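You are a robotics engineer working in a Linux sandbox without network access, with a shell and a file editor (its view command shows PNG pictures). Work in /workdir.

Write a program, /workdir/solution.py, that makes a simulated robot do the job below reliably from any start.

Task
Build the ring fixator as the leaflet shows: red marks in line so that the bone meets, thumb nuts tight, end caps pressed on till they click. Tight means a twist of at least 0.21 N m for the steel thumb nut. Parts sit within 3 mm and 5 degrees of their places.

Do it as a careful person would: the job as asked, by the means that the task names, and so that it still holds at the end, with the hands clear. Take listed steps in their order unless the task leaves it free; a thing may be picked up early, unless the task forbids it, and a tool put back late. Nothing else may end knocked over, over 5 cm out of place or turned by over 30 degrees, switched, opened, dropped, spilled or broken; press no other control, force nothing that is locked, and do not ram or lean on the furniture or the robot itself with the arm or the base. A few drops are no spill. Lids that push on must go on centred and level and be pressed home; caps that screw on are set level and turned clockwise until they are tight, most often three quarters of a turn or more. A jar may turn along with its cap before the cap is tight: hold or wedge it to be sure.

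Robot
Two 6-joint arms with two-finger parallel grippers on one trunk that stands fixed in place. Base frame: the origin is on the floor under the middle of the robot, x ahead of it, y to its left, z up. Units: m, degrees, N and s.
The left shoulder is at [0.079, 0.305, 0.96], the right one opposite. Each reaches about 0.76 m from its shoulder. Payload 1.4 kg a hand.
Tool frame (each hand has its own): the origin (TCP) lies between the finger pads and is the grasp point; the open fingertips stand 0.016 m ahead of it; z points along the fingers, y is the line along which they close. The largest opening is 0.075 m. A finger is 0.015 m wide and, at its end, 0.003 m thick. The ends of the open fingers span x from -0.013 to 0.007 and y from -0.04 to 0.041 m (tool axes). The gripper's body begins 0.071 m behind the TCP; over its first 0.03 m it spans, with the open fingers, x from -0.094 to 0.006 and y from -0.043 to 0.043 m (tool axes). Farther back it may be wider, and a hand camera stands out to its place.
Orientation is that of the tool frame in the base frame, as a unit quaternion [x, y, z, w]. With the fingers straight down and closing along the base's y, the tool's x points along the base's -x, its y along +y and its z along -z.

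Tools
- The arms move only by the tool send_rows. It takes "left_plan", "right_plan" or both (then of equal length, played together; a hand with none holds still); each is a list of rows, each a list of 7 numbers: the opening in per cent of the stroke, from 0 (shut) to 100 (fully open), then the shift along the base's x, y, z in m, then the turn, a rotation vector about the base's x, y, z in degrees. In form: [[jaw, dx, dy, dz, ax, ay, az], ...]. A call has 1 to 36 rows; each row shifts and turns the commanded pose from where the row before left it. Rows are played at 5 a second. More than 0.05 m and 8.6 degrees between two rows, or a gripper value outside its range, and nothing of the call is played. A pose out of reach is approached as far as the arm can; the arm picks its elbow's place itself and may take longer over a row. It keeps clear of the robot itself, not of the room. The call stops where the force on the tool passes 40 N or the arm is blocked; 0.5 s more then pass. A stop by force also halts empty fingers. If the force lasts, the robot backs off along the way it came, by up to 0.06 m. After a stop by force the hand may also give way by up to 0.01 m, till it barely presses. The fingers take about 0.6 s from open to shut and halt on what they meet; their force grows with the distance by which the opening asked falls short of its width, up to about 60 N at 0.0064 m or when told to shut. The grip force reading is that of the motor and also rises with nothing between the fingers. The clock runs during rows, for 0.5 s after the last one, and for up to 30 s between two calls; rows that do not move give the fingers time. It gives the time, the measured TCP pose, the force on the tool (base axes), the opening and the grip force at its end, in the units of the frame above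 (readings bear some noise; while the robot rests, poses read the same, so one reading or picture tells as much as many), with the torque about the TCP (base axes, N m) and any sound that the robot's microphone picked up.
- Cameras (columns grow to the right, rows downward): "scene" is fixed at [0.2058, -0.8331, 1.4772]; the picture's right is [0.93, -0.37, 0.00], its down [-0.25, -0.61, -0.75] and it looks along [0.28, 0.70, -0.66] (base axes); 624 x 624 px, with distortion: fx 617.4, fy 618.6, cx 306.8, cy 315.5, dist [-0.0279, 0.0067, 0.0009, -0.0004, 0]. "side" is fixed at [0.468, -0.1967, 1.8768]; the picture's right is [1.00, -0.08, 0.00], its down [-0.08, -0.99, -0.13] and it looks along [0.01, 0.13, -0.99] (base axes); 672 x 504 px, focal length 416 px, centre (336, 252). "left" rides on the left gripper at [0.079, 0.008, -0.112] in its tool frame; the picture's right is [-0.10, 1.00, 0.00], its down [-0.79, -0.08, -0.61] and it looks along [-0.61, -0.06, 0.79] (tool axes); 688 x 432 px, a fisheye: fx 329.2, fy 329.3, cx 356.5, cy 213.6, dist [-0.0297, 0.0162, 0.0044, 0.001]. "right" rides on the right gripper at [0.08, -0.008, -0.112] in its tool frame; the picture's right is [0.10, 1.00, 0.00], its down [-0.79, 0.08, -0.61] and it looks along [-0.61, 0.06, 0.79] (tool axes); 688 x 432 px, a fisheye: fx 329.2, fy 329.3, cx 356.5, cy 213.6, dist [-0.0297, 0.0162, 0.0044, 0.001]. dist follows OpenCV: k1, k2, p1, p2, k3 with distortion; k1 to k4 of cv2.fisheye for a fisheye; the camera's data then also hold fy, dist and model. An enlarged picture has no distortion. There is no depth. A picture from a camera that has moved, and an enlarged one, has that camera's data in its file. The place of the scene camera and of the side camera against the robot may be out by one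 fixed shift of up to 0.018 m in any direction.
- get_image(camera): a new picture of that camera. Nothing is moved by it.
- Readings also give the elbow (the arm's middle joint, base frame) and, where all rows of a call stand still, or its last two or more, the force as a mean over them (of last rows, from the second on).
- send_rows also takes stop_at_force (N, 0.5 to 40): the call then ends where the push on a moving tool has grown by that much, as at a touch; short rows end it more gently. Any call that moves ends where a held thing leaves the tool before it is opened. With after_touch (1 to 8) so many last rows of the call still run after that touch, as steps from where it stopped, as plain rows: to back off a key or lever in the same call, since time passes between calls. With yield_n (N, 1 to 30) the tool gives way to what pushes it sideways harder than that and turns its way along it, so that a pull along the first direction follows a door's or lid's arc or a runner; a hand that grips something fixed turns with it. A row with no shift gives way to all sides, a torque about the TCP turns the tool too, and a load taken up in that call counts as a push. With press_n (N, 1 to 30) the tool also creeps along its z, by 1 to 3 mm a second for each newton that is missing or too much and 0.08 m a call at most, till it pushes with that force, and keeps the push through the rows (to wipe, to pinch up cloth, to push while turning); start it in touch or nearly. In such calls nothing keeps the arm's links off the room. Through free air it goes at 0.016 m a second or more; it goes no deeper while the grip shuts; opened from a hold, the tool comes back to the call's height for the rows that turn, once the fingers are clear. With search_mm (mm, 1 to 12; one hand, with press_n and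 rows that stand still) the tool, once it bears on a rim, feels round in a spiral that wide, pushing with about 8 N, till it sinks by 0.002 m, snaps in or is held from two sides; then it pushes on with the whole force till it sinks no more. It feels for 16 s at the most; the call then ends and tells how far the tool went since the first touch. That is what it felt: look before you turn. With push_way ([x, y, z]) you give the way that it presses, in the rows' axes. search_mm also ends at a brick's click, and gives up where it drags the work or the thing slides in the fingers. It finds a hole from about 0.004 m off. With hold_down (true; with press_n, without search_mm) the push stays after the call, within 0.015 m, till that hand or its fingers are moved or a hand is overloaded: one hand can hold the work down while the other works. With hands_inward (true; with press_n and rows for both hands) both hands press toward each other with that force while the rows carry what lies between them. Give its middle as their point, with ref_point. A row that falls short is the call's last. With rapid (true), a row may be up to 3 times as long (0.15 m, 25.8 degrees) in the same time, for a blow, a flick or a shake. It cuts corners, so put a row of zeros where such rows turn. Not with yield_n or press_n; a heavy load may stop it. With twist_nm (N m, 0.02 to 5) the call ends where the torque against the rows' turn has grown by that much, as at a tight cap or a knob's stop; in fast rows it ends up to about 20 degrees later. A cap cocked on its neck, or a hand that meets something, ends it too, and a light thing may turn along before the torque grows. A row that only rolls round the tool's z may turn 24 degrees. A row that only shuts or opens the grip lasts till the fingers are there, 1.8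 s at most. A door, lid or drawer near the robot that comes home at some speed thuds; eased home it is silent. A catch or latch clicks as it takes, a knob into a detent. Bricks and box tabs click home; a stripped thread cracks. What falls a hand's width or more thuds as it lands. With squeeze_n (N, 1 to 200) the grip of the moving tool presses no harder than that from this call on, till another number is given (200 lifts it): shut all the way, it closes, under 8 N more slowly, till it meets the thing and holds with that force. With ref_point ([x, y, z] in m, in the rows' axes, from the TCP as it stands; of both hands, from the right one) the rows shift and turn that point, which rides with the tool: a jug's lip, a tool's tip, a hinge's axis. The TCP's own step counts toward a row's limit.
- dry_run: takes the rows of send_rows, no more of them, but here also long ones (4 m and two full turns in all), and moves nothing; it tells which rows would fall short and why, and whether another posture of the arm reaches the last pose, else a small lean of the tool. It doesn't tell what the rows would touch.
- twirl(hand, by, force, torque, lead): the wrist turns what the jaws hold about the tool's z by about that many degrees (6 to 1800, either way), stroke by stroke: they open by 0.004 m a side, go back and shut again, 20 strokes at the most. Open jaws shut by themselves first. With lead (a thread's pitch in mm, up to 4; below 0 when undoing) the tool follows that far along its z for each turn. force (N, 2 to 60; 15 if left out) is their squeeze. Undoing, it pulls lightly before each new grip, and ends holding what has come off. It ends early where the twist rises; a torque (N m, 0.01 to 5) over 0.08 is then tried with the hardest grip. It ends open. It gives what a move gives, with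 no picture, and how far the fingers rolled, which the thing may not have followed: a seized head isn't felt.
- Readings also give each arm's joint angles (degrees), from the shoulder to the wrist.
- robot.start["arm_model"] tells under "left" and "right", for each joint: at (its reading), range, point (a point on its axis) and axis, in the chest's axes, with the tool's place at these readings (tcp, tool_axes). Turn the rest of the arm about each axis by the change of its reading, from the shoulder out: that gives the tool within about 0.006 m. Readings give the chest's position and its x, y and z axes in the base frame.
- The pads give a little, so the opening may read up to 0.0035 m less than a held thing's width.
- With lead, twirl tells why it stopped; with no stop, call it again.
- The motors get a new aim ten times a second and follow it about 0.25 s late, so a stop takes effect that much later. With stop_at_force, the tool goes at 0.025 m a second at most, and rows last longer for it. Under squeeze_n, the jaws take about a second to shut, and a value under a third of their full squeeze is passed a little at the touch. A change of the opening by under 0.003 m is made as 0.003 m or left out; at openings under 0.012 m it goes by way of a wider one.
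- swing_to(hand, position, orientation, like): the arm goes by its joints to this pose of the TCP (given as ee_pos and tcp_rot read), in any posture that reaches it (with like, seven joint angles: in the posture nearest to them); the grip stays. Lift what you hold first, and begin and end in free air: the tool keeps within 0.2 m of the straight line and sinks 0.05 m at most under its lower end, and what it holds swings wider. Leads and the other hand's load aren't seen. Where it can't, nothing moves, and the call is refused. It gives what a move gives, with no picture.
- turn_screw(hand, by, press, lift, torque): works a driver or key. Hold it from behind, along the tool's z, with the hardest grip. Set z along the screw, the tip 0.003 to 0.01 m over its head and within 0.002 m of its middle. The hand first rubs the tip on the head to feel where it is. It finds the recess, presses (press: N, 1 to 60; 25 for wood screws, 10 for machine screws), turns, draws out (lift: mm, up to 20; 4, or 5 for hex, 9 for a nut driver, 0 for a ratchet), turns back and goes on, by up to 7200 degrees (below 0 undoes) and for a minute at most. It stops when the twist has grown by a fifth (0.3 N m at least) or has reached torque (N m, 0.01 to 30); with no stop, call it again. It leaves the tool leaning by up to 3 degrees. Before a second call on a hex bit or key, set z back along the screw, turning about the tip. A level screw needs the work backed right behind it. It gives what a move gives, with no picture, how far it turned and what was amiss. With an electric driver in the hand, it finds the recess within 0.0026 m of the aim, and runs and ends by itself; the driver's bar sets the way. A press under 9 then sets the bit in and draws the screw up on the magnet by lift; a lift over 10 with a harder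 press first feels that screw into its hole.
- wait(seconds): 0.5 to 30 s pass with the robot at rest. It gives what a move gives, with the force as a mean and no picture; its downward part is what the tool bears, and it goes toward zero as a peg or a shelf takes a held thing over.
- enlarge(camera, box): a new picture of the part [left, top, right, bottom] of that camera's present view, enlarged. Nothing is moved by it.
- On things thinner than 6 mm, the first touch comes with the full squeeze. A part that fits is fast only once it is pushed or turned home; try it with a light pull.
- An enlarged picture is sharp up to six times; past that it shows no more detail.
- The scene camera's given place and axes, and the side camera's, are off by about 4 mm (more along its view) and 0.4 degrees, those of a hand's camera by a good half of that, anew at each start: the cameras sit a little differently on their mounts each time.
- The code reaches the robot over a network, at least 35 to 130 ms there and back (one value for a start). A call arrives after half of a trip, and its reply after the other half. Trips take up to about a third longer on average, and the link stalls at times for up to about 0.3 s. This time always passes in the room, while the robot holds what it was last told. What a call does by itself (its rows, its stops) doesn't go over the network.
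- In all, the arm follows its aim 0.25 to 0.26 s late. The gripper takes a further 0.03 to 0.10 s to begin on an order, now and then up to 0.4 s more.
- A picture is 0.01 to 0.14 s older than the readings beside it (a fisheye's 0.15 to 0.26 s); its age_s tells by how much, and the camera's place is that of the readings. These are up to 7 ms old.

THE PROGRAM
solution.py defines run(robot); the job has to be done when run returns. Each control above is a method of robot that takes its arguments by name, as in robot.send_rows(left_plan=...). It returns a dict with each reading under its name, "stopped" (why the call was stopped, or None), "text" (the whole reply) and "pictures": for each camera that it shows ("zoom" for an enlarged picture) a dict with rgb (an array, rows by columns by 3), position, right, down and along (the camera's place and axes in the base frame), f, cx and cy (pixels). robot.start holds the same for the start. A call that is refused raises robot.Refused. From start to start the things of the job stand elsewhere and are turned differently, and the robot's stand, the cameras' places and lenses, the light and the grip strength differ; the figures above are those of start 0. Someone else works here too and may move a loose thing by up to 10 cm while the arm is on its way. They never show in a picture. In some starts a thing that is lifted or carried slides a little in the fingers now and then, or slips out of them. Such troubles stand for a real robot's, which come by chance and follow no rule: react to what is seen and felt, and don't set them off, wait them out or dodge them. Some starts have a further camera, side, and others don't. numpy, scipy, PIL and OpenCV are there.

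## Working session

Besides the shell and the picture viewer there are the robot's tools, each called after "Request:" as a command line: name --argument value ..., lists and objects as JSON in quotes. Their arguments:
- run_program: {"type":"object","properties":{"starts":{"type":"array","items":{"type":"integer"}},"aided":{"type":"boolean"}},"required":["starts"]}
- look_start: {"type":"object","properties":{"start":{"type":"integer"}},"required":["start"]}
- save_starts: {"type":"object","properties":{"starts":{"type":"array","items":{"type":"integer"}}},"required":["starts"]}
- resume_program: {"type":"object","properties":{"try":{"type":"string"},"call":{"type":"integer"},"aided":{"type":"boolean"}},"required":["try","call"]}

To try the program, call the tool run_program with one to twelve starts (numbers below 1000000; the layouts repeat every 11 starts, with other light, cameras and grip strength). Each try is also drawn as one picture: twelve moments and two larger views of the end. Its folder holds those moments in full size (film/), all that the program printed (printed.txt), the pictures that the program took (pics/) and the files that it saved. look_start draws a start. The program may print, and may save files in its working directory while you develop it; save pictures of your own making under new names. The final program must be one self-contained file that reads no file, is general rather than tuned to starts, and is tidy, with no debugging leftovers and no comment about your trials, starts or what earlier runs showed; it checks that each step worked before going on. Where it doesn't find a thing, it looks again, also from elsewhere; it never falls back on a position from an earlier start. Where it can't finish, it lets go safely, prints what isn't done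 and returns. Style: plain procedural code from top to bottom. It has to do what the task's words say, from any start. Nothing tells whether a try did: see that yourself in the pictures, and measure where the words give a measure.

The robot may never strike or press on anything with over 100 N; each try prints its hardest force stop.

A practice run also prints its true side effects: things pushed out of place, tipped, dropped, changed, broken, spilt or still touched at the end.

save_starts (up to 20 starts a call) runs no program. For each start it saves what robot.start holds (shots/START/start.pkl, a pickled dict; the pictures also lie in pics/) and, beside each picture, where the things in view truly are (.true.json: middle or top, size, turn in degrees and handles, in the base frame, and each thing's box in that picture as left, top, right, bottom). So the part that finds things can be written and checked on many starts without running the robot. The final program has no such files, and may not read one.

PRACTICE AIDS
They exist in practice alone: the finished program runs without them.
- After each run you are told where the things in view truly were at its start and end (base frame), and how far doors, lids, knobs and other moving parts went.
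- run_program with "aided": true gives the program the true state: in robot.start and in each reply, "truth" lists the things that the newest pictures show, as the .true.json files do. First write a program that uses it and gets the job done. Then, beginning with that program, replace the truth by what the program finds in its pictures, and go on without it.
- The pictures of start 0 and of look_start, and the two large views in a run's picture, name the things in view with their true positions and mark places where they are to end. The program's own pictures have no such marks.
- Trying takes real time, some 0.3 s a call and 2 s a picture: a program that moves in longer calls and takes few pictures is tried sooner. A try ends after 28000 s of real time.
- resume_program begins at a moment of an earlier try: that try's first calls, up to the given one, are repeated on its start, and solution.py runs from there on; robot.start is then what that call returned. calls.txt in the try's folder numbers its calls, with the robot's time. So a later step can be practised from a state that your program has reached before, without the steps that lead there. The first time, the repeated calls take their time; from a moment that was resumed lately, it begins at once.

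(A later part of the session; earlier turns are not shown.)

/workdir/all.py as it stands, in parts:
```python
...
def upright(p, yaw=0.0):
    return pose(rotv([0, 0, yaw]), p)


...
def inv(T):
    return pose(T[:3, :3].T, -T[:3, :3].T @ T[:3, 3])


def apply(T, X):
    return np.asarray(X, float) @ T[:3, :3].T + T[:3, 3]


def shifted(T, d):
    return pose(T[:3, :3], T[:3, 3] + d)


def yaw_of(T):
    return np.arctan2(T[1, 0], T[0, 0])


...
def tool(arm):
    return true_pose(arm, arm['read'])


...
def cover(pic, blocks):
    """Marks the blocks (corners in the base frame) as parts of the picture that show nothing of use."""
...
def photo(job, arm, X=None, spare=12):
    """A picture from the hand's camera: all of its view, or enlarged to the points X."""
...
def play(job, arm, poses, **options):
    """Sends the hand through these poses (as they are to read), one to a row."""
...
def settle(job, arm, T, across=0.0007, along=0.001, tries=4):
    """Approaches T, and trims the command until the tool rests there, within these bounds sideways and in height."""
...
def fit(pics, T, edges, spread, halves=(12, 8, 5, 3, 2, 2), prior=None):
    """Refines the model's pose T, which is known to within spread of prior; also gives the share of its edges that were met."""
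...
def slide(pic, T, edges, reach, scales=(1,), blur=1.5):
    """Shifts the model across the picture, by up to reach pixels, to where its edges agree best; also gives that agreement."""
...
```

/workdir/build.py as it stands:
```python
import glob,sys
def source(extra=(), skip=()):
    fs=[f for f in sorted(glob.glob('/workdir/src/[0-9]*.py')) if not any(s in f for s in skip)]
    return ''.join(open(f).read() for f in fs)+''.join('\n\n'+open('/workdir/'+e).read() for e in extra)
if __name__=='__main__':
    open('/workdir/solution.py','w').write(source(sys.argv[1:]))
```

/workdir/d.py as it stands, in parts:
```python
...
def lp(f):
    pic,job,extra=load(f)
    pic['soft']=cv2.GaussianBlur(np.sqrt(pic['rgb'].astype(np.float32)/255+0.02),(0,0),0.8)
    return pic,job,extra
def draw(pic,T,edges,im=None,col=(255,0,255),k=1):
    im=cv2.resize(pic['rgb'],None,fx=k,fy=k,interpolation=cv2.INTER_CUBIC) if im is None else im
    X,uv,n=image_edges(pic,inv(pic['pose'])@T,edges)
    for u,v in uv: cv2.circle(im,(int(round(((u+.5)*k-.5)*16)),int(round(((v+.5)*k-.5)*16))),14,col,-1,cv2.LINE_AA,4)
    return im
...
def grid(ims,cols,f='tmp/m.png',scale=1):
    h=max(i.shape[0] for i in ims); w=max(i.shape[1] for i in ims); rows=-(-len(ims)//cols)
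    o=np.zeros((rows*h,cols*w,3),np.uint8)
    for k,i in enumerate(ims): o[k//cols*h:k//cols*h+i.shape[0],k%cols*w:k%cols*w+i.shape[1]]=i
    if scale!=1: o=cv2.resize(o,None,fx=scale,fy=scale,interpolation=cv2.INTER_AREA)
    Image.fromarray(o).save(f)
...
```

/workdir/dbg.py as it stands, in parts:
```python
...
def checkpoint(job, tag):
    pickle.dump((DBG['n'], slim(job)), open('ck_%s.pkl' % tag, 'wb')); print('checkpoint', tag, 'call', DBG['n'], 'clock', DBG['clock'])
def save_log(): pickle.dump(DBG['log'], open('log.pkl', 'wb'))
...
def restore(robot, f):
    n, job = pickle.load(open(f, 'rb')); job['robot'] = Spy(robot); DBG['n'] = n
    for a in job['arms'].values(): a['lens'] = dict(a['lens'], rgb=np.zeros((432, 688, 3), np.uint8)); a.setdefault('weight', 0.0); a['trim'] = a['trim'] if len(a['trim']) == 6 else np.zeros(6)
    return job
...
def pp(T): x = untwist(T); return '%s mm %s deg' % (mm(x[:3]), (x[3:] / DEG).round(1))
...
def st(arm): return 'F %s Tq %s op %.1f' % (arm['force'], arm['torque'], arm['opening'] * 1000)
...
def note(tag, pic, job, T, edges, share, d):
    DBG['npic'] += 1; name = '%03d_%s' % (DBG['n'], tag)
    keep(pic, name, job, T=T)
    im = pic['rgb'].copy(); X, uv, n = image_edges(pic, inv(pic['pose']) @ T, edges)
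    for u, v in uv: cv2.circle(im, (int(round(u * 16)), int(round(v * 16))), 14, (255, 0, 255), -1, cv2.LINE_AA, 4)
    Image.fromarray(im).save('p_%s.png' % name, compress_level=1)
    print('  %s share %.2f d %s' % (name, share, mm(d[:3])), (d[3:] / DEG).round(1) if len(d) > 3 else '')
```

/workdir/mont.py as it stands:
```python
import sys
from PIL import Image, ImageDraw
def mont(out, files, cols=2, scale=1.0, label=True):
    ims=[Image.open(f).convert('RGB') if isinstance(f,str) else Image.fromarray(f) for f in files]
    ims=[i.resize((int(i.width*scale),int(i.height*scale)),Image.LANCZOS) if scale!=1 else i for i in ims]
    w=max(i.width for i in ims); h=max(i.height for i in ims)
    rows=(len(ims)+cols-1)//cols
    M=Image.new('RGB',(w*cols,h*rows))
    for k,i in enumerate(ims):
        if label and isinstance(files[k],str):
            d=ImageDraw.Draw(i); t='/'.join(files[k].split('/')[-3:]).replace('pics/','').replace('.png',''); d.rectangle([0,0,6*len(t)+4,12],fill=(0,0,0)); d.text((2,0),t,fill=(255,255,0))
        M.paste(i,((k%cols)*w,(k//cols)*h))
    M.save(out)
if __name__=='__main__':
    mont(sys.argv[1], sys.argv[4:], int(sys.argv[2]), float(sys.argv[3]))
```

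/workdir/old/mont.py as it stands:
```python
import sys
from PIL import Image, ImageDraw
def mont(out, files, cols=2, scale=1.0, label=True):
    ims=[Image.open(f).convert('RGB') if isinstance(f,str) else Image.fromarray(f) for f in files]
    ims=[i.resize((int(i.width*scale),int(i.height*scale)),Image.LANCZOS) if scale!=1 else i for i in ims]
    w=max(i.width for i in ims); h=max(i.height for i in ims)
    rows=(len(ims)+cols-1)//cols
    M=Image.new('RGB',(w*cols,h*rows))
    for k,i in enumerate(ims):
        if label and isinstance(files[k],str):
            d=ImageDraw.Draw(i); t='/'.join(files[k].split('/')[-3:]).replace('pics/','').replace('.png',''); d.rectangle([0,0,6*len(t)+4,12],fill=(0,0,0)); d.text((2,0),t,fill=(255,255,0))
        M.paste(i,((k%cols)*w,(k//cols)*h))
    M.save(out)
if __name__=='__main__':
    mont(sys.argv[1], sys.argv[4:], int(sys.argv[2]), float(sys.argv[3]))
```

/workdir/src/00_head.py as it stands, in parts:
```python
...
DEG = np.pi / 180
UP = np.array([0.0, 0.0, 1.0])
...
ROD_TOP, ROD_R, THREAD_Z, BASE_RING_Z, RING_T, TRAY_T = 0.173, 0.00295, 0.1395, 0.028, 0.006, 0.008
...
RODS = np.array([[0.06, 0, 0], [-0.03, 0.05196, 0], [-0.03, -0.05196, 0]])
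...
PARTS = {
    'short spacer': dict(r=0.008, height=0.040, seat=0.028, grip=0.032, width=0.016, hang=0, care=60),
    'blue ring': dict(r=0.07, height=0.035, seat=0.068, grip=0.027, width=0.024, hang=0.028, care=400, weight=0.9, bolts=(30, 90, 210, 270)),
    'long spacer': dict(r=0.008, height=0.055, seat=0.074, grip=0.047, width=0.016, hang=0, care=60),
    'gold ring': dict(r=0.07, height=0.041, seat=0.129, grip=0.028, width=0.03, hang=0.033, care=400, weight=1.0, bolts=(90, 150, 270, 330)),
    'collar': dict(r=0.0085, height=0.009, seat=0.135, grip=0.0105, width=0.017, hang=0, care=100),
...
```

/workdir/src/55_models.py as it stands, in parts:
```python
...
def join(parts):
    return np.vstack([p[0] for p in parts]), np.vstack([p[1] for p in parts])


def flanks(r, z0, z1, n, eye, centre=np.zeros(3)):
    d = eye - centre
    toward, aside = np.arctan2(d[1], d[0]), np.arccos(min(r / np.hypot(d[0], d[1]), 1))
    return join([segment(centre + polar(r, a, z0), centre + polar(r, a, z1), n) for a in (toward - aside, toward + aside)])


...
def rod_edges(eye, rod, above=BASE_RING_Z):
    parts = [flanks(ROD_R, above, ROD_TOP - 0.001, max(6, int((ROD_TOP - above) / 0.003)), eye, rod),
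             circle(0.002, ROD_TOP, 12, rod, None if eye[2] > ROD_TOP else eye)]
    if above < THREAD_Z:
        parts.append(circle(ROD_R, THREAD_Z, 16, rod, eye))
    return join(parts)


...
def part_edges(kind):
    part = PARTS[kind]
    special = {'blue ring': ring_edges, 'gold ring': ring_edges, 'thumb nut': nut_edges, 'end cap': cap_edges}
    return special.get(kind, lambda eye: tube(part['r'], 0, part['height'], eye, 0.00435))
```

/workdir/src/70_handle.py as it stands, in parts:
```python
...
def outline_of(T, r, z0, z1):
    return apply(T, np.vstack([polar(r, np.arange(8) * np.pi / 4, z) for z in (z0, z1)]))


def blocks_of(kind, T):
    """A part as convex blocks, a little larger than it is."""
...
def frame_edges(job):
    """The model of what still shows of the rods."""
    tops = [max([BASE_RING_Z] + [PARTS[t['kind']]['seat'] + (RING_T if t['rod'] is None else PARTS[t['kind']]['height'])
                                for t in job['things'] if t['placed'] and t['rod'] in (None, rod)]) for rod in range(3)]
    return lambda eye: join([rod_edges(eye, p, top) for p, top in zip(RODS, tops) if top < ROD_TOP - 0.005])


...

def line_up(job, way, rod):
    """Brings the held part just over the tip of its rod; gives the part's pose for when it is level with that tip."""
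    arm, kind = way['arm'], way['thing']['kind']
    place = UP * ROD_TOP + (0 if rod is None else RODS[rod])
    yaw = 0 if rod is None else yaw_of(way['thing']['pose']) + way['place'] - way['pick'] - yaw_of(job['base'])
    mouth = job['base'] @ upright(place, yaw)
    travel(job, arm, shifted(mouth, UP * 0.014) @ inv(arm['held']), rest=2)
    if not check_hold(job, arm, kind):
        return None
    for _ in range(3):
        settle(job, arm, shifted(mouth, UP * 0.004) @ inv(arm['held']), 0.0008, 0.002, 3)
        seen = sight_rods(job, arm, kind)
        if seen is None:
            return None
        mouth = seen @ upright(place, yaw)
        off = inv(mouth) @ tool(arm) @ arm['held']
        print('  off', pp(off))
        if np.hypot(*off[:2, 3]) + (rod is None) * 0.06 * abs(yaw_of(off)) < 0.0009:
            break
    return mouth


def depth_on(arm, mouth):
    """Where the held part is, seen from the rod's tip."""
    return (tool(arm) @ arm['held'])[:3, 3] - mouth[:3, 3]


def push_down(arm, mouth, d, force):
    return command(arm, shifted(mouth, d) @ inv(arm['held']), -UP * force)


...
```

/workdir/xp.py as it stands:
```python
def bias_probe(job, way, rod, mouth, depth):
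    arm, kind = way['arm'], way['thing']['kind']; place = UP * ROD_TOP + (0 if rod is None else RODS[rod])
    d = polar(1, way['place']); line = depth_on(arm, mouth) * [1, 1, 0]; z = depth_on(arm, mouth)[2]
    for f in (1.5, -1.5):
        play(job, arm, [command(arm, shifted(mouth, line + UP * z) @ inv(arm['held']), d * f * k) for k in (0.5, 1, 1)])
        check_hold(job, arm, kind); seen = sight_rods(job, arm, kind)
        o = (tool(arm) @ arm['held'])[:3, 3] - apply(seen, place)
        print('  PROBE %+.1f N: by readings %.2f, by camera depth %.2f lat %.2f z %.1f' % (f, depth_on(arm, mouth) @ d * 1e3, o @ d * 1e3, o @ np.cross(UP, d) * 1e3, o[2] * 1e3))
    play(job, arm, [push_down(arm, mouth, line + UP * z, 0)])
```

```bash
cd /workdir && cat runs/018_start7/printed.txt; ls runs/018_start7 runs/018_start7/* | head -60; python3 mont.py tmp/m.png 4 0.6 runs/018_start7/p_386_rods.png runs/018_start7/p_388_rods.png runs/018_start7/p_390_rods.png runs/018_start7/p_w0.png runs/018_start7/p_w1.png runs/018_start7/p_w2.png runs/018_start7/p_w3.png runs/018_start7/p_w4.png
```

```text
thumb nut 2 right [ 35. -90.  40.   0.]
range [-54. -51. -48. -45. -42. -39. -36. -33. -30. -27. -24. -21. -18. -15. -12.  -9.  -6.  -3.   0.   3.   6.   9.  12.  15.  18.  21.  24.  27.  30.  33.  36.  39.  42.  45.  48.  51.  54.  57.  60.
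  63.  66.  69.  72.  75.  78.  81.  84.  87.  90.  93.  96.  99. 102. 105. 108.]
  375_locate share 0.96 d [-0.1 -1.6  2.3] 
  378_locate share 0.98 d [-0.1 -0.6 -0.3] 
  opening 0.0266 grip point [-0.1  0.   9.8]
  383_hold share 0.92 d [0.3 1.5 0.1] [-0.3  0.1  0.7]
  386_rods share 0.83 d [ 1.5  3.2 -1. ] 
  off [-0.8  3.4  4.7] mm [ 0.2 -0.1 -0. ] deg
  388_rods share 0.96 d [-0.4 -0.1  0.2] 
  off [-0.  -4.1  3.5] mm [-0.1 -0.   0.1] deg
  390_rods share 0.74 d [ 1.2  3.1 -1.1] 
  off [-0.5  3.1  5.3] mm [ 0.2 -0.1 -0. ] deg
checkpoint nut call 390 clock 625.8
pressed [0.2 0.6 0.1] F [-2.  -1.5  2.1] Tq [ 0.   -0.05 -0.01] op 26.4
pressed 3 [ 0.3  0.1 -0. ] F [-0.4  0.1  2.9] Tq [-0.02  0.   -0.02] op 26.4
pressed 5 [ 0.1 -0.  -0.3] F [0.9 0.3 4.2] Tq [-0.01  0.    0.02] op 26.4
turned [-1.6 -0.8 -0.1] mm [  0.    0.7 -24.2] deg F [-0.2 -1.2  3. ] Tq [0.03 0.   0.06] op 26.4
turned [-2.8  0.6 -0. ] mm [ -0.3   0.4 -47.9] deg F [-0.8 -1.4  2.2] Tq [-0.02 -0.03  0.01] op 26.4
turned [-3.6  2.1  0.3] mm [  0.2   0.8 -72.2] deg F [ 0.  -1.6  1.5] Tq [ 0.01 -0.03  0.01] op 26.4
pulled [4.  0.9 5.4] F [-0.3 -1.5 -0.2] Tq [-0.04  0.    0.  ] op 26.4
runs/018_start7/calls.txt
runs/018_start7/ck_nut.pkl
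runs/018_start7/film.png
runs/018_start7/log.pkl
runs/018_start7/p_375_locate.pkl
runs/018_start7/p_375_locate.png
runs/018_start7/p_378_locate.pkl
runs/018_start7/p_378_locate.png
runs/018_start7/p_383_hold.pkl
runs/018_start7/p_383_hold.png
runs/018_start7/p_386_rods.pkl
runs/018_start7/p_386_rods.png
runs/018_start7/p_388_rods.pkl
runs/018_start7/p_388_rods.png
runs/018_start7/p_390_rods.pkl
runs/018_start7/p_390_rods.png
runs/018_start7/p_w0.pkl
runs/018_start7/p_w0.png
runs/018_start7/p_w1.pkl
runs/018_start7/p_w1.png
runs/018_start7/p_w2.pkl
runs/018_start7/p_w2.png
runs/018_start7/p_w3.pkl
runs/018_start7/p_w3.png
runs/018_start7/p_w4.pkl
runs/018_start7/p_w4.png
runs/018_start7/printed.txt
runs/018_start7/solution.py

runs/018_start7:
calls.txt
ck_nut.pkl
film
film.png
log.pkl
p_375_locate.pkl
p_375_locate.png
p_378_locate.pkl
p_378_locate.png
p_383_hold.pkl
p_383_hold.png
p_386_rods.pkl
p_386_rods.png
p_388_rods.pkl
p_388_rods.png
p_390_rods.pkl
p_390_rods.png
p_w0.pkl
p_w0.png
p_w1.pkl
p_w1.png
p_w2.pkl
p_w2.png
p_w3.pkl
p_w3.png
p_w4.pkl
p_w4.png
pics
printed.txt
solution.py
```

View /workdir/tmp/m.png

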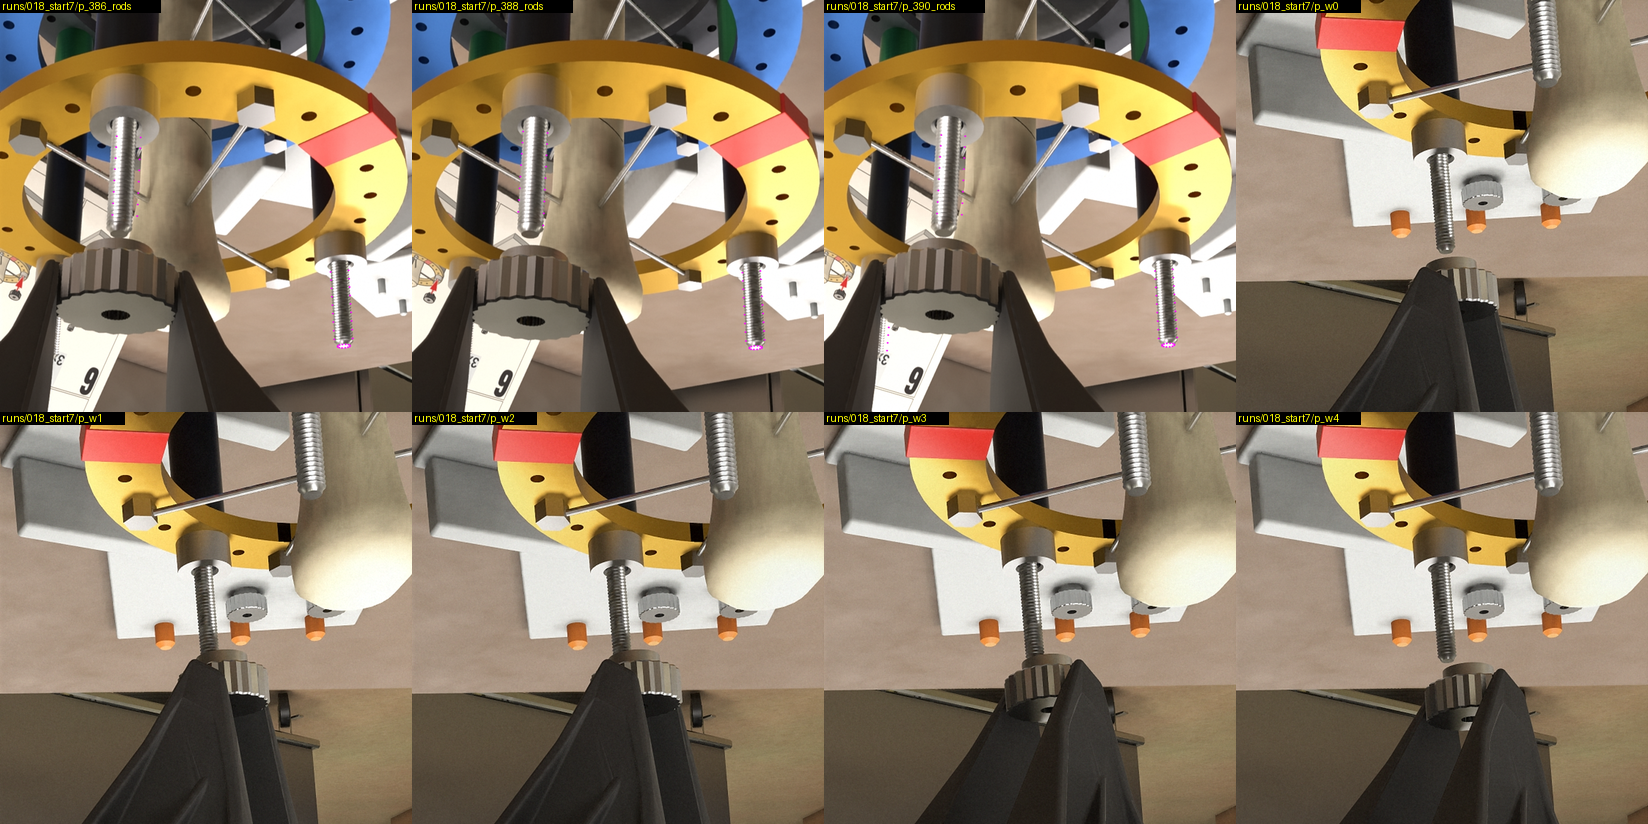

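```bash
cd /workdir && cat > t27.py <<'E'
from d import *
def moved(edges, T):
    def f(eye):
        X, along = edges(apply(inv(T), eye))
        return apply(T, X), along @ T[:3, :3].T
    return f
def frame_edges2(job):
    placed = [t for t in job['things'] if t['placed']]
    rings = [BASE_RING_Z - RING_T] + [PARTS[t['kind']]['seat'] for t in placed if t['rod'] is None]
    models = [moved(ring_edges, upright(UP * max(rings)))]
    for t in placed:
        if t['rod'] is not None and PARTS[t['kind']]['seat'] > max(rings) and t['kind']!='thumb nut':
            models.append(moved(part_edges(t['kind']), upright(RODS[t['rod']] + UP * PARTS[t['kind']]['seat'])))
    rods = frame_edges(job)
    return lambda eye: join([m(eye) for m in models + [rods]])
ims=[]
for f in sorted(glob.glob('runs/01[5-8]*/p_*_rods.pkl')):
    pic,job,ex=lp(f); rods=frame_edges(job); whole=frame_edges2(job)
    B=job['base']; d=lambda T: mm(apply(T,UP*ROD_TOP)-apply(B,UP*ROD_TOP))
    mm=lambda v:(np.asarray(v)*1000).round(1)
    t0=time.time()
    T0,s0=slide(pic,B,whole,20,(0.98,1,1.02))
    T1,s1=fit([pic],T0,whole,[0.003]*3+[0.002]*3,(8,5,3,2))
    T2,s2=fit([pic],T1,rods,[0.001]*3+[0.002]*3,(4,3,2,2))
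    print(f[5:8],f[-14:-9],'old',d(ex['T']),'slide',d(T0),round(s0,2),'whole',d(T1),round(s1,2),'rods',d(T2),round(s2,2),round(time.time()-t0,2))
    ims.append(draw(pic,T1,whole))
grid(ims[::3][:12],4,scale=0.6)
E
python3 t27.py
```

```text
015 p_058 old [-0.1 -0.  -0.1] slide [-0.   0.1 -0.2] 0.73 whole [-0.1  0.  -0.1] 0.92 rods [-0.1  0.  -0.2] 0.91 0.09
015 p_062 old [-0.1 -0.4  0.2] slide [-0.1 -0.5  0.5] 0.71 whole [-0.1 -0.5  0.2] 0.91 rods [-0.1 -0.5  0.2] 0.86 0.08
015 p_065 old [-0.4  0.3 -0.2] slide [-0.5  0.1 -0.2] 0.67 whole [-0.4  0.3 -0.2] 0.89 rods [-0.4  0.3 -0.2] 0.84 0.1
015 p_088 old [0.1 0.2 0.2] slide [0.3 0.1 0.2] 0.69 whole [0.1 0.1 0.2] 0.91 rods [0.  0.2 0.2] 0.92 0.09
015 p_113 old [-0.2 -0.   0.5] slide [ 0.1 -0.5  0.2] 0.75 whole [-0.1 -0.1  0.4] 0.89 rods [-0.2 -0.   0.5] 0.93 0.09
015 p_144 old [ 0.  -0.3  0.1] slide [-0.  -0.5  0.3] 0.19 whole [-0.1 -0.1  0.7] 0.46 rods [-0.  -0.2  0.2] 0.53 0.1
015 p_146 old [ 0.1 -0.2  0.2] slide [ 0.3 -0.5  0.4] 0.19 whole [ 0.  -0.2  0.9] 0.43 rods [ 0.1 -0.2  0.2] 0.55 0.09
016 p_144 old [0.4 0.2 0.1] slide [ 0.6 -0.   0.3] 0.65 whole [0.4 0.2 0.8] 0.9 rods [0.4 0.2 0.8] 0.83 0.07
016 p_147 old [0.2 0.1 0.1] slide [ 0.5 -0.3  0.4] 0.65 whole [0.2 0.  1. ] 0.88 rods [0.2 0.1 0.9] 0.82 0.07
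016 p_151 old [ 0.6 -0.4  0.4] slide [ 0.7 -0.6  0.7] 0.64 whole [ 0.5 -0.3  1. ] 0.89 rods [ 0.4 -0.2  1.1] 0.9 0.06
016 p_154 old [-0.5  0.1 -0.2] slide [-0.5 -0.1 -0.1] 0.65 whole [-0.6  0.1  0.5] 0.92 rods [-0.6  0.1 -0.2] 0.89 0.08
016 p_180 old [ 0.8  0.9 -0.2] slide [ 0.9  1.  -0.3] 0.77 whole [ 0.8  0.9 -0.2] 0.86 rods [ 0.8  0.9 -0.2] 0.93 0.07
016 p_182 old [0.6 0.5 0.1] slide [ 0.8  0.7 -0.1] 0.79 whole [0.6 0.5 0. ] 0.87 rods [0.6 0.5 0.1] 0.9 0.08
016 p_185 old [ 0.1  0.  -0.2] slide [ 0.1  0.3 -0.2] 0.78 whole [ 0.1  0.  -0.2] 0.86 rods [ 0.1 -0.  -0.2] 0.91 0.07
016 p_190 old [ 0.4 -0.1  0.4] slide [0.5 0.1 0.2] 0.75 whole [ 0.4 -0.1  0.3] 0.87 rods [ 0.4 -0.1  0.3] 0.93 0.08
016 p_193 old [-0.6 -0.1 -0.1] slide [-0.7 -0.2 -0.2] 0.73 whole [-0.7 -0.1 -0.2] 0.86 rods [-0.6 -0.2 -0.1] 0.92 0.07
016 p_218 old [-0.1 -0.1  0. ] slide [ 0. -0. -0.] 0.69 whole [-0.3  0.8  0.8] 0.74 rods [-0.5  1.2  0.7] 0.83 0.09
016 p_220 old [-0.4 -0.2  0.2] slide [-0.4 -0.3  0.1] 0.68 whole [-0.6  0.7  0.9] 0.76 rods [-0.7  1.   0.8] 0.85 0.08
016 p_251 old [-0.2 -0.1  0.4] slide [ 0.1 -0.1  0.1] 0.75 whole [-0.4  0.3  1. ] 0.85 rods [-0.1 -0.2  0.4] 0.91 0.1
016 p_278 old [-0.1 -0.3  0.7] slide [ 0.5 -0.2  0.3] 0.58 whole [ 0.6 -0.2  0.7] 0.67 rods [ 0.8 -0.1  0.4] 0.81 0.07
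016 p_283 old [ 2.   0.9 -1.7] slide [0.5 0.6 0.7] 0.56 whole [0.5 0.3 0.7] 0.62 rods [ 0.9  0.6 -0.2] 0.9 0.09
016 p_286 old [ 2.5  1.2 -4.3] slide [-0.2  0.1 -0.2] 0.58 whole [-0.5 -0.   0.2] 0.64 rods [-0.5  0.3 -0.1] 0.73 0.08
016 p_308 old [-0.  -0.6  0. ] slide [-0.1 -0.1 -0.2] 0.58 whole [-0.3 -0.5  0. ] 0.7 rods [-0.  -0.6 -0. ] 0.9 0.08
016 p_312 old [ 0.5 -0.3  0.2] slide [ 0.5 -0.   0.3] 0.54 whole [ 0.4 -0.3  0.3] 0.64 rods [ 0.6 -0.3  0.1] 0.89 0.08
016 p_315 old [-0.2 -0.3 -0.1] slide [-0.3 -0.1 -0.3] 0.53 whole [-0.3 -0.3 -0.1] 0.66 rods [-0.2 -0.4 -0.2] 0.9 0.08
016 p_333 old [-0.3 -0.5 -0.5] slide [-0.6 -0.2 -1. ] 0.52 whole [-1.  -0.2 -0.4] 0.69 rods [-0.3 -0.5 -0.5] 0.7 0.09
016 p_335 old [ 0.4 -0.9  0. ] slide [-0.1 -0.6 -0.1] 0.54 whole [-0.3 -0.6  0.2] 0.69 rods [ 0.3 -0.9  0.1] 0.7 0.08
016 p_337 old [ 0.2 -0.3 -0. ] slide [-0.2 -0.  -0.2] 0.54 whole [-0.5 -0.   0.2] 0.69 rods [ 0.2 -0.3  0.1] 0.71 0.09
017 p_312 old [ 0.3 -0.4 -0.2] slide [ 0.2 -0.1 -0. ] 0.59 whole [ 0.2 -0.4 -0.1] 0.67 rods [ 0.3 -0.3 -0.3] 0.83 0.07
017 p_314 old [ 0.1 -0.3  0.1] slide [-0.  0.  0.] 0.59 whole [ 0.  -0.3  0.1] 0.69 rods [ 0.1 -0.3 -0.1] 0.92 0.08
017 p_337 old [ 0.6 -1.1 -0.1] slide [-0.1 -0.9 -0.1] 0.55 whole [-0.1 -0.8  0.1] 0.7 rods [ 0.6 -1.  -0. ] 0.71 0.08
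017 p_340 old [-0.  -0.2  0.2] slide [-0.2 -0.  -0.2] 0.53 whole [-0.7  0.1  0.3] 0.7 rods [-0.1 -0.2  0.2] 0.81 0.09
017 p_344 old [-0.1 -0.3 -0.5] slide [-0.5  0.2 -0.8] 0.54 whole [-0.7  0.  -0.4] 0.7 rods [-0.1 -0.2 -0.4] 0.76 0.08
017 p_363 old [ 0.5 -0.5 -0.2] slide [-0.1 -0.3 -0.3] 0.54 whole [-0.4 -0.3  0. ] 0.71 rods [ 0.  -0.4  0. ] 0.81 0.09
017 p_366 old [-0.6 -0.4 -1.3] slide [-4.1 -0.5  0.6] 0.48 whole [-1.5 -0.2 -1. ] 0.72 rods [-1.  -0.3 -1.1] 0.77 0.11
018 p_386 old [ 1.5  3.2 -1. ] slide [-0.4  0.3  0. ] 0.56 whole [-0.7  0.1  0.1] 0.69 rods [-0.4 -0.3  0.1] 0.98 0.08
018 p_388 old [-0.4 -0.1  0.2] slide [-0.5  0.3 -0.1] 0.56 whole [-0.9  0.1  0.1] 0.7 rods [-0.6 -0.5  0.2] 0.98 0.09
018 p_390 old [ 1.2  3.1 -1.1] slide [-0.6  0.4 -0.1] 0.57 whole [-0.9  0.3 -0. ] 0.7 rods [-0.6 -0.3  0. ] 0.96 0.08
```

View /workdir/tmp/m.png

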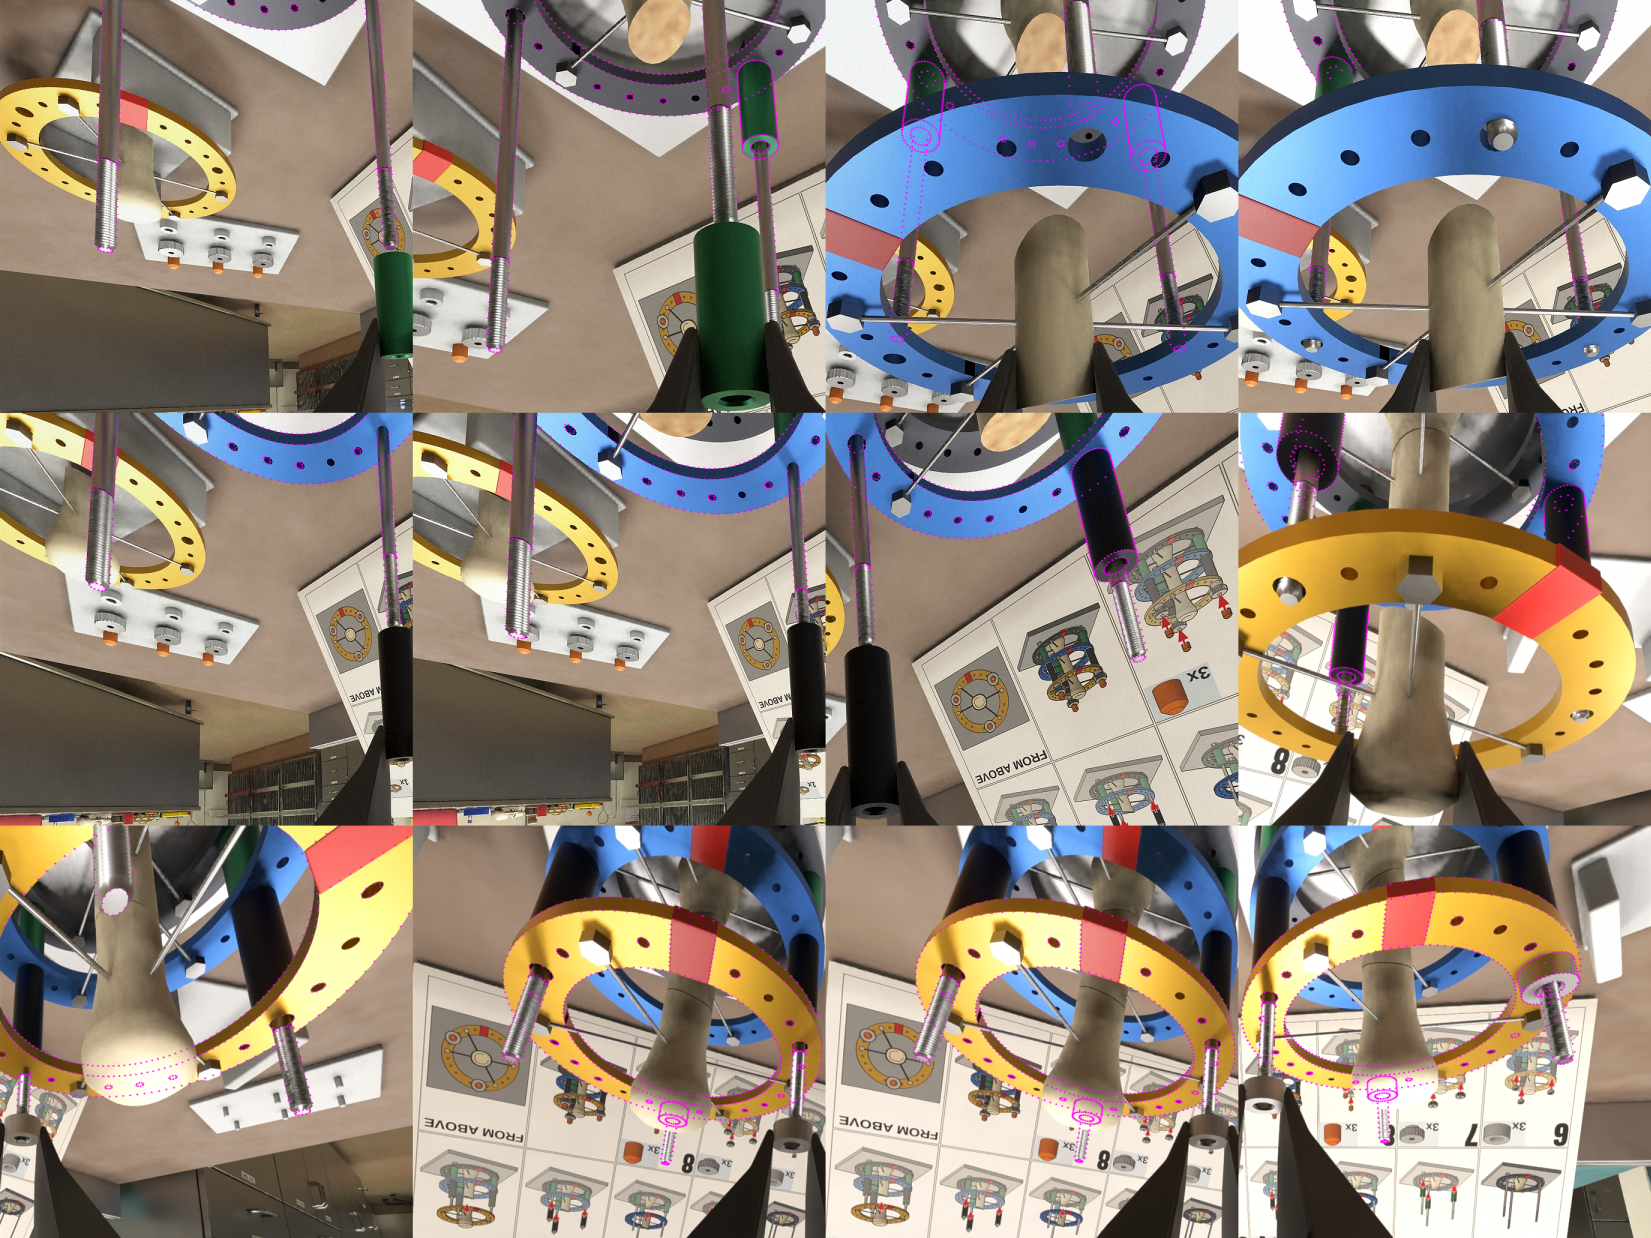

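```bash
cd /workdir && python3 - <<'E'
s=open('src/70_handle.py').read()
a=s.index('def frame_edges'); b=s.index('def line_up')
s=s[:a]+'''def rods_edges(job):
    """The model of what still shows of the rods."""
    tops = [max([BASE_RING_Z] + [PARTS[t['kind']]['seat'] + (RING_T if t['rod'] is None else PARTS[t['kind']]['height'])
                                for t in job['things'] if t['placed'] and t['rod'] in (None, rod)]) for rod in range(3)]
    return combined([lambda eye, p=p, top=top: rod_edges(eye, p, top) for p, top in zip(RODS, tops) if top < ROD_TOP - 0.005], bone_of(job))


def bone_of(job):
    """Radius and top of the bone as far as it is built."""
    rings = [PARTS[t['kind']] for t in job['things'] if t['placed'] and t['rod'] is None]
    return max([(0.012, BASE_RING_Z + 0.012)] + [(part['width'] / 2, part['seat'] + part['height']) for part in rings])


def frame_edges(job):
    """The model of the fixator's top storey: the last ring, what sits on it, and the rods."""
    placed = [t for t in job['things'] if t['placed']]
    floor = max([BASE_RING_Z - RING_T] + [PARTS[t['kind']]['seat'] for t in placed if t['rod'] is None])
    models = [raised(ring_edges, UP * floor), rods_edges(job)]
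    for t in placed:
        if PARTS[t['kind']]['seat'] > floor and t['kind'] != 'thumb nut':
            models.append(raised(part_edges(t['kind']), RODS[t['rod']] + UP * PARTS[t['kind']]['seat']))
    return combined(models, bone_of(job))


def sight_rods(job, arm, kind=None):
    """The fixator's pose as the hand's camera has it just now, or None."""
    pic = photo(job, arm, apply(job['base'], np.vstack([RODS + UP * z for z in (0.13, ROD_TOP)])), 20)
    if kind is not None:
        cover(pic, blocks_of(kind, pic['tool'] @ arm['held']))
    frame, spread = frame_edges(job), [0.003] * 3 + [0.002] * 3
    starts = job['base'], slide(pic, job['base'], frame, 20, (0.99, 1, 1.01))[0]
    T, share = max((fit([pic], T, frame, spread, (8, 5, 3, 2)) for T in starts), key=lambda found: found[1])
    T, _ = fit([pic], T, rods_edges(job), [0.0005] * 3 + [0.002] * 3, (3, 2, 2))
    note('rods', pic, job, T, frame, share, apply(T, UP * ROD_TOP) - apply(job['base'], UP * ROD_TOP))
    return T if share > 0.5 else None


'''+s[b:]
open('src/70_handle.py','w').write(s)
s=open('src/55_models.py').read()
s=s.replace('''def flanks(''','''def raised(edges, p):
    def model(eye):
        X, along = edges(eye - p)
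        return X + p, along
    return model


def combined(models, bone):
    """Several models as one, less what the bone (its radius and top) hides."""
    def model(eye):
        X, along = join([(np.zeros((0, 3)),) * 2] + [edges(eye) for edges in models])
        d = eye - X
        nearest = X + d * np.clip(-(X * d)[:, :2].sum(1) / (d * d)[:, :2].sum(1), 0, 1)[:, None]
        keep = (np.hypot(*nearest[:, :2].T) > bone[0]) | (nearest[:, 2] > bone[1])
        return X[keep], along[keep]
    return model


def flanks(''')
open('src/55_models.py','w').write(s)
s=open('src/00_head.py').read()
s=s.replace("grip=0.028, width=0.03,","grip=0.028, width=0.036,")
open('src/00_head.py','w').write(s)
E
cat > e12.py <<'E'
def run(robot):
    job = restore(robot, '/workdir/runs/018_start7/ck_nut.pkl'); L, R = job['arms']['left'], job['arms']['right']
    try:
        kind = 'thumb nut'; part = PARTS[kind]; rod = 2; arm = R
        thing = min([t for t in job['things'] if t['kind'] == kind], key=lambda t: 0)
        t = apply(job['base'], RODS[rod] + UP * 0.165)
        place = UP * ROD_TOP + RODS[rod]; mouth = job['mouth']; yaw = yaw_of(inv(job['base']) @ mouth)
        mouth = job['base'] @ upright(place, yaw)
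        for _ in range(3):
            settle(job, arm, shifted(mouth, UP * 0.004) @ inv(arm['held']), 0.0008, 0.002, 3)
            seen = sight_rods(job, arm, kind)
            mouth = seen @ upright(place, yaw)
            off = inv(mouth) @ tool(arm) @ arm['held']
            print('  off', pp(off))
            if np.hypot(*off[:2, 3]) < 0.0009: break
        job['mouth'] = mouth; checkpoint(job, 'nut')
        watch = lambda tag: keep(photo(job, L, outline_of(upright(t), 0.02, -0.03, 0.03)), tag)
        watch('w0')
        play(job, arm, [push_down(arm, mouth, UP * z, f) for z, f in ((0.002, 0), (0, 0), (-0.001, 0.6), (-0.001, 1.2), (-0.001, 1.8), (-0.001, 1.8))])
        print('pressed', mm(depth_on(arm, mouth)), st(arm)); watch('w1')
        for f in (3, 5):
            play(job, arm, [push_down(arm, mouth, UP * depth_on(arm, mouth)[2], f)] * 3); print('pressed', f, mm(depth_on(arm, mouth)), st(arm))
        watch('w2')
        for i in range(3):
            z = depth_on(arm, mouth)[2]
            play(job, arm, [push_down(arm, mouth @ upright([0, 0, 0], -a * DEG), UP * z, 3) for a in 24 * i + np.array([6, 12, 18, 24])])
            print('turned', pp(inv(mouth) @ tool(arm) @ arm['held']), st(arm))
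        watch('w3'); checkpoint(job, 'turned')
        z = depth_on(arm, mouth)[2]
        play(job, arm, [push_down(arm, mouth @ upright([0, 0, 0], -72 * DEG), UP * z, f) for f in (1, -1, -2, -2)]); print('pulled', mm(depth_on(arm, mouth)), st(arm))
        watch('w4')
    except Exception: traceback.print_exc()
    save_log()
E
python3 build.py dbg.py xp.py e12.py
```

```text
(no output)
```

Request:
resume_program --try "runs/018_start7" --call 390 --aided true

```text
start 7: the program ran to its end; ended at 639 s after 14 calls; force stops 0; side effects: fix nut0 is still touched; picture: runs/019_start7/film.png
truly, at the start (base frame, m): fixator base middle [0.483, -0.05, 0.826], turned -90.0 degrees; blue fixator ring middle [0.531, 0.146, 0.788], turned -6.0 degrees; gold fixator ring middle [0.464, -0.254, 0.786], turned -178.0 degrees; long spacer middle [0.471, 0.331, 0.775], turned -98.0 degrees; short spacer middle [0.478, 0.386, 0.768], turned -98.0 degrees; steel collar middle [0.501, -0.403, 0.752], turned -81.0 degrees; long spacer middle [0.525, 0.324, 0.775], turned -98.0 degrees; short spacer middle [0.533, 0.378, 0.768], turned -98.0 degrees; steel collar middle [0.555, -0.394, 0.752], turned -81.0 degrees; long spacer middle [0.58, 0.316, 0.775], turned -98.0 degrees; short spacer middle [0.587, 0.371, 0.768], turned -98.0 degrees; steel collar middle [0.61, -0.386, 0.752], turned -81.0 degrees; steel thumb nut middle [0.509, -0.452, 0.755], turned -81.0 degrees; end cap middle [0.517, -0.502, 0.756], turned -81.0 degrees; steel thumb nut middle [0.563, -0.444, 0.755], turned -81.0 degrees; end cap middle [0.571, -0.493, 0.756], turned -81.0 degrees
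truly, at the end (base frame, m): fixator base middle [0.483, -0.05, 0.826], turned -90.0 degrees; blue fixator ring middle [0.483, -0.05, 0.816], turned -89.0 degrees; gold fixator ring middle [0.483, -0.05, 0.875], turned -90.0 degrees; long spacer middle [0.543, -0.05, 0.841], turned -70.0 degrees; short spacer middle [0.543, -0.051, 0.788], turned -83.0 degrees; steel collar middle [0.542, -0.05, 0.879], turned 36.0 degrees; long spacer middle [0.453, 0.001, 0.841], turned -89.0 degrees; short spacer middle [0.452, 0.002, 0.788], turned -72.0 degrees; steel collar middle [0.453, 0.002, 0.879], turned 12.0 degrees; long spacer middle [0.453, -0.103, 0.841], turned -87.0 degrees; short spacer middle [0.453, -0.102, 0.788], turned -94.0 degrees; steel collar middle [0.453, -0.102, 0.879], turned -39.0 degrees; steel thumb nut middle [0.453, -0.102, 0.897], turned -21.0 degrees; end cap middle [0.517, -0.502, 0.756], turned -81.0 degrees; steel thumb nut middle [0.563, -0.444, 0.755], turned -81.0 degrees; end cap middle [0.571, -0.493, 0.756], turned -81.0 degrees
  392_rods share 0.68 d [-0.6 -0.2  0.3] 
  off [-0.7 -0.   2.8] mm [ 0.3 -0.1  0. ] deg
checkpoint nut call 392 clock 627.9
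pressed [-0.8 -1.1 -6.1] F [ 0.2  0.5 -0.1] Tq [-0.02  0.    0.  ] op 26.4
pressed 3 [ -1.1  -1.2 -12.7] F [0.8 0.7 0.6] Tq [ 0.01 -0.04  0.  ] op 26.4
pressed 5 [ -1.   -1.5 -24.3] F [2.5 1.2 1.3] Tq [-0.02 -0.01  0.02] op 26.2
turned [  0.4   1.1 -24.7] mm [  0.4   0.1 -23.9] deg F [-0.4 -0.9  2.6] Tq [ 0.02 -0.07  0.04] op 26.2
turned [  0.9   0.6 -24.4] mm [  0.    0.2 -47.9] deg F [-0.3 -0.5  2.8] Tq [-0.08  0.09  0.03] op 26.2
turned [ -0.2   0.4 -24.7] mm [  0.3   0.1 -71.6] deg F [-2.9 -1.7  2.4] Tq [0.02 0.01 0.03] op 26.2
checkpoint turned call 402 clock 637.4
pulled [ -0.1   0.9 -23.7] F [-0.8 -0.7 -0.5] Tq [-0.1   0.16 -0.03] op 26.2
```

```bash
cd /workdir && cat runs/019_start7/printed.txt | tail -12; python3 mont.py tmp/m.png 3 0.75 runs/019_start7/p_w0.png runs/019_start7/p_w1.png runs/019_start7/p_w2.png runs/019_start7/p_w3.png runs/019_start7/p_w4.png runs/019_start7/p_392_rods.png
```

```text
  392_rods share 0.68 d [-0.6 -0.2  0.3] 
  off [-0.7 -0.   2.8] mm [ 0.3 -0.1  0. ] deg
checkpoint nut call 392 clock 627.9
pressed [-0.8 -1.1 -6.1] F [ 0.2  0.5 -0.1] Tq [-0.02  0.    0.  ] op 26.4
pressed 3 [ -1.1  -1.2 -12.7] F [0.8 0.7 0.6] Tq [ 0.01 -0.04  0.  ] op 26.4
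pressed 5 [ -1.   -1.5 -24.3] F [2.5 1.2 1.3] Tq [-0.02 -0.01  0.02] op 26.2
turned [  0.4   1.1 -24.7] mm [  0.4   0.1 -23.9] deg F [-0.4 -0.9  2.6] Tq [ 0.02 -0.07  0.04] op 26.2
turned [  0.9   0.6 -24.4] mm [  0.    0.2 -47.9] deg F [-0.3 -0.5  2.8] Tq [-0.08  0.09  0.03] op 26.2
turned [ -0.2   0.4 -24.7] mm [  0.3   0.1 -71.6] deg F [-2.9 -1.7  2.4] Tq [0.02 0.01 0.03] op 26.2
checkpoint turned call 402 clock 637.4
pulled [ -0.1   0.9 -23.7] F [-0.8 -0.7 -0.5] Tq [-0.1   0.16 -0.03] op 26.2
```

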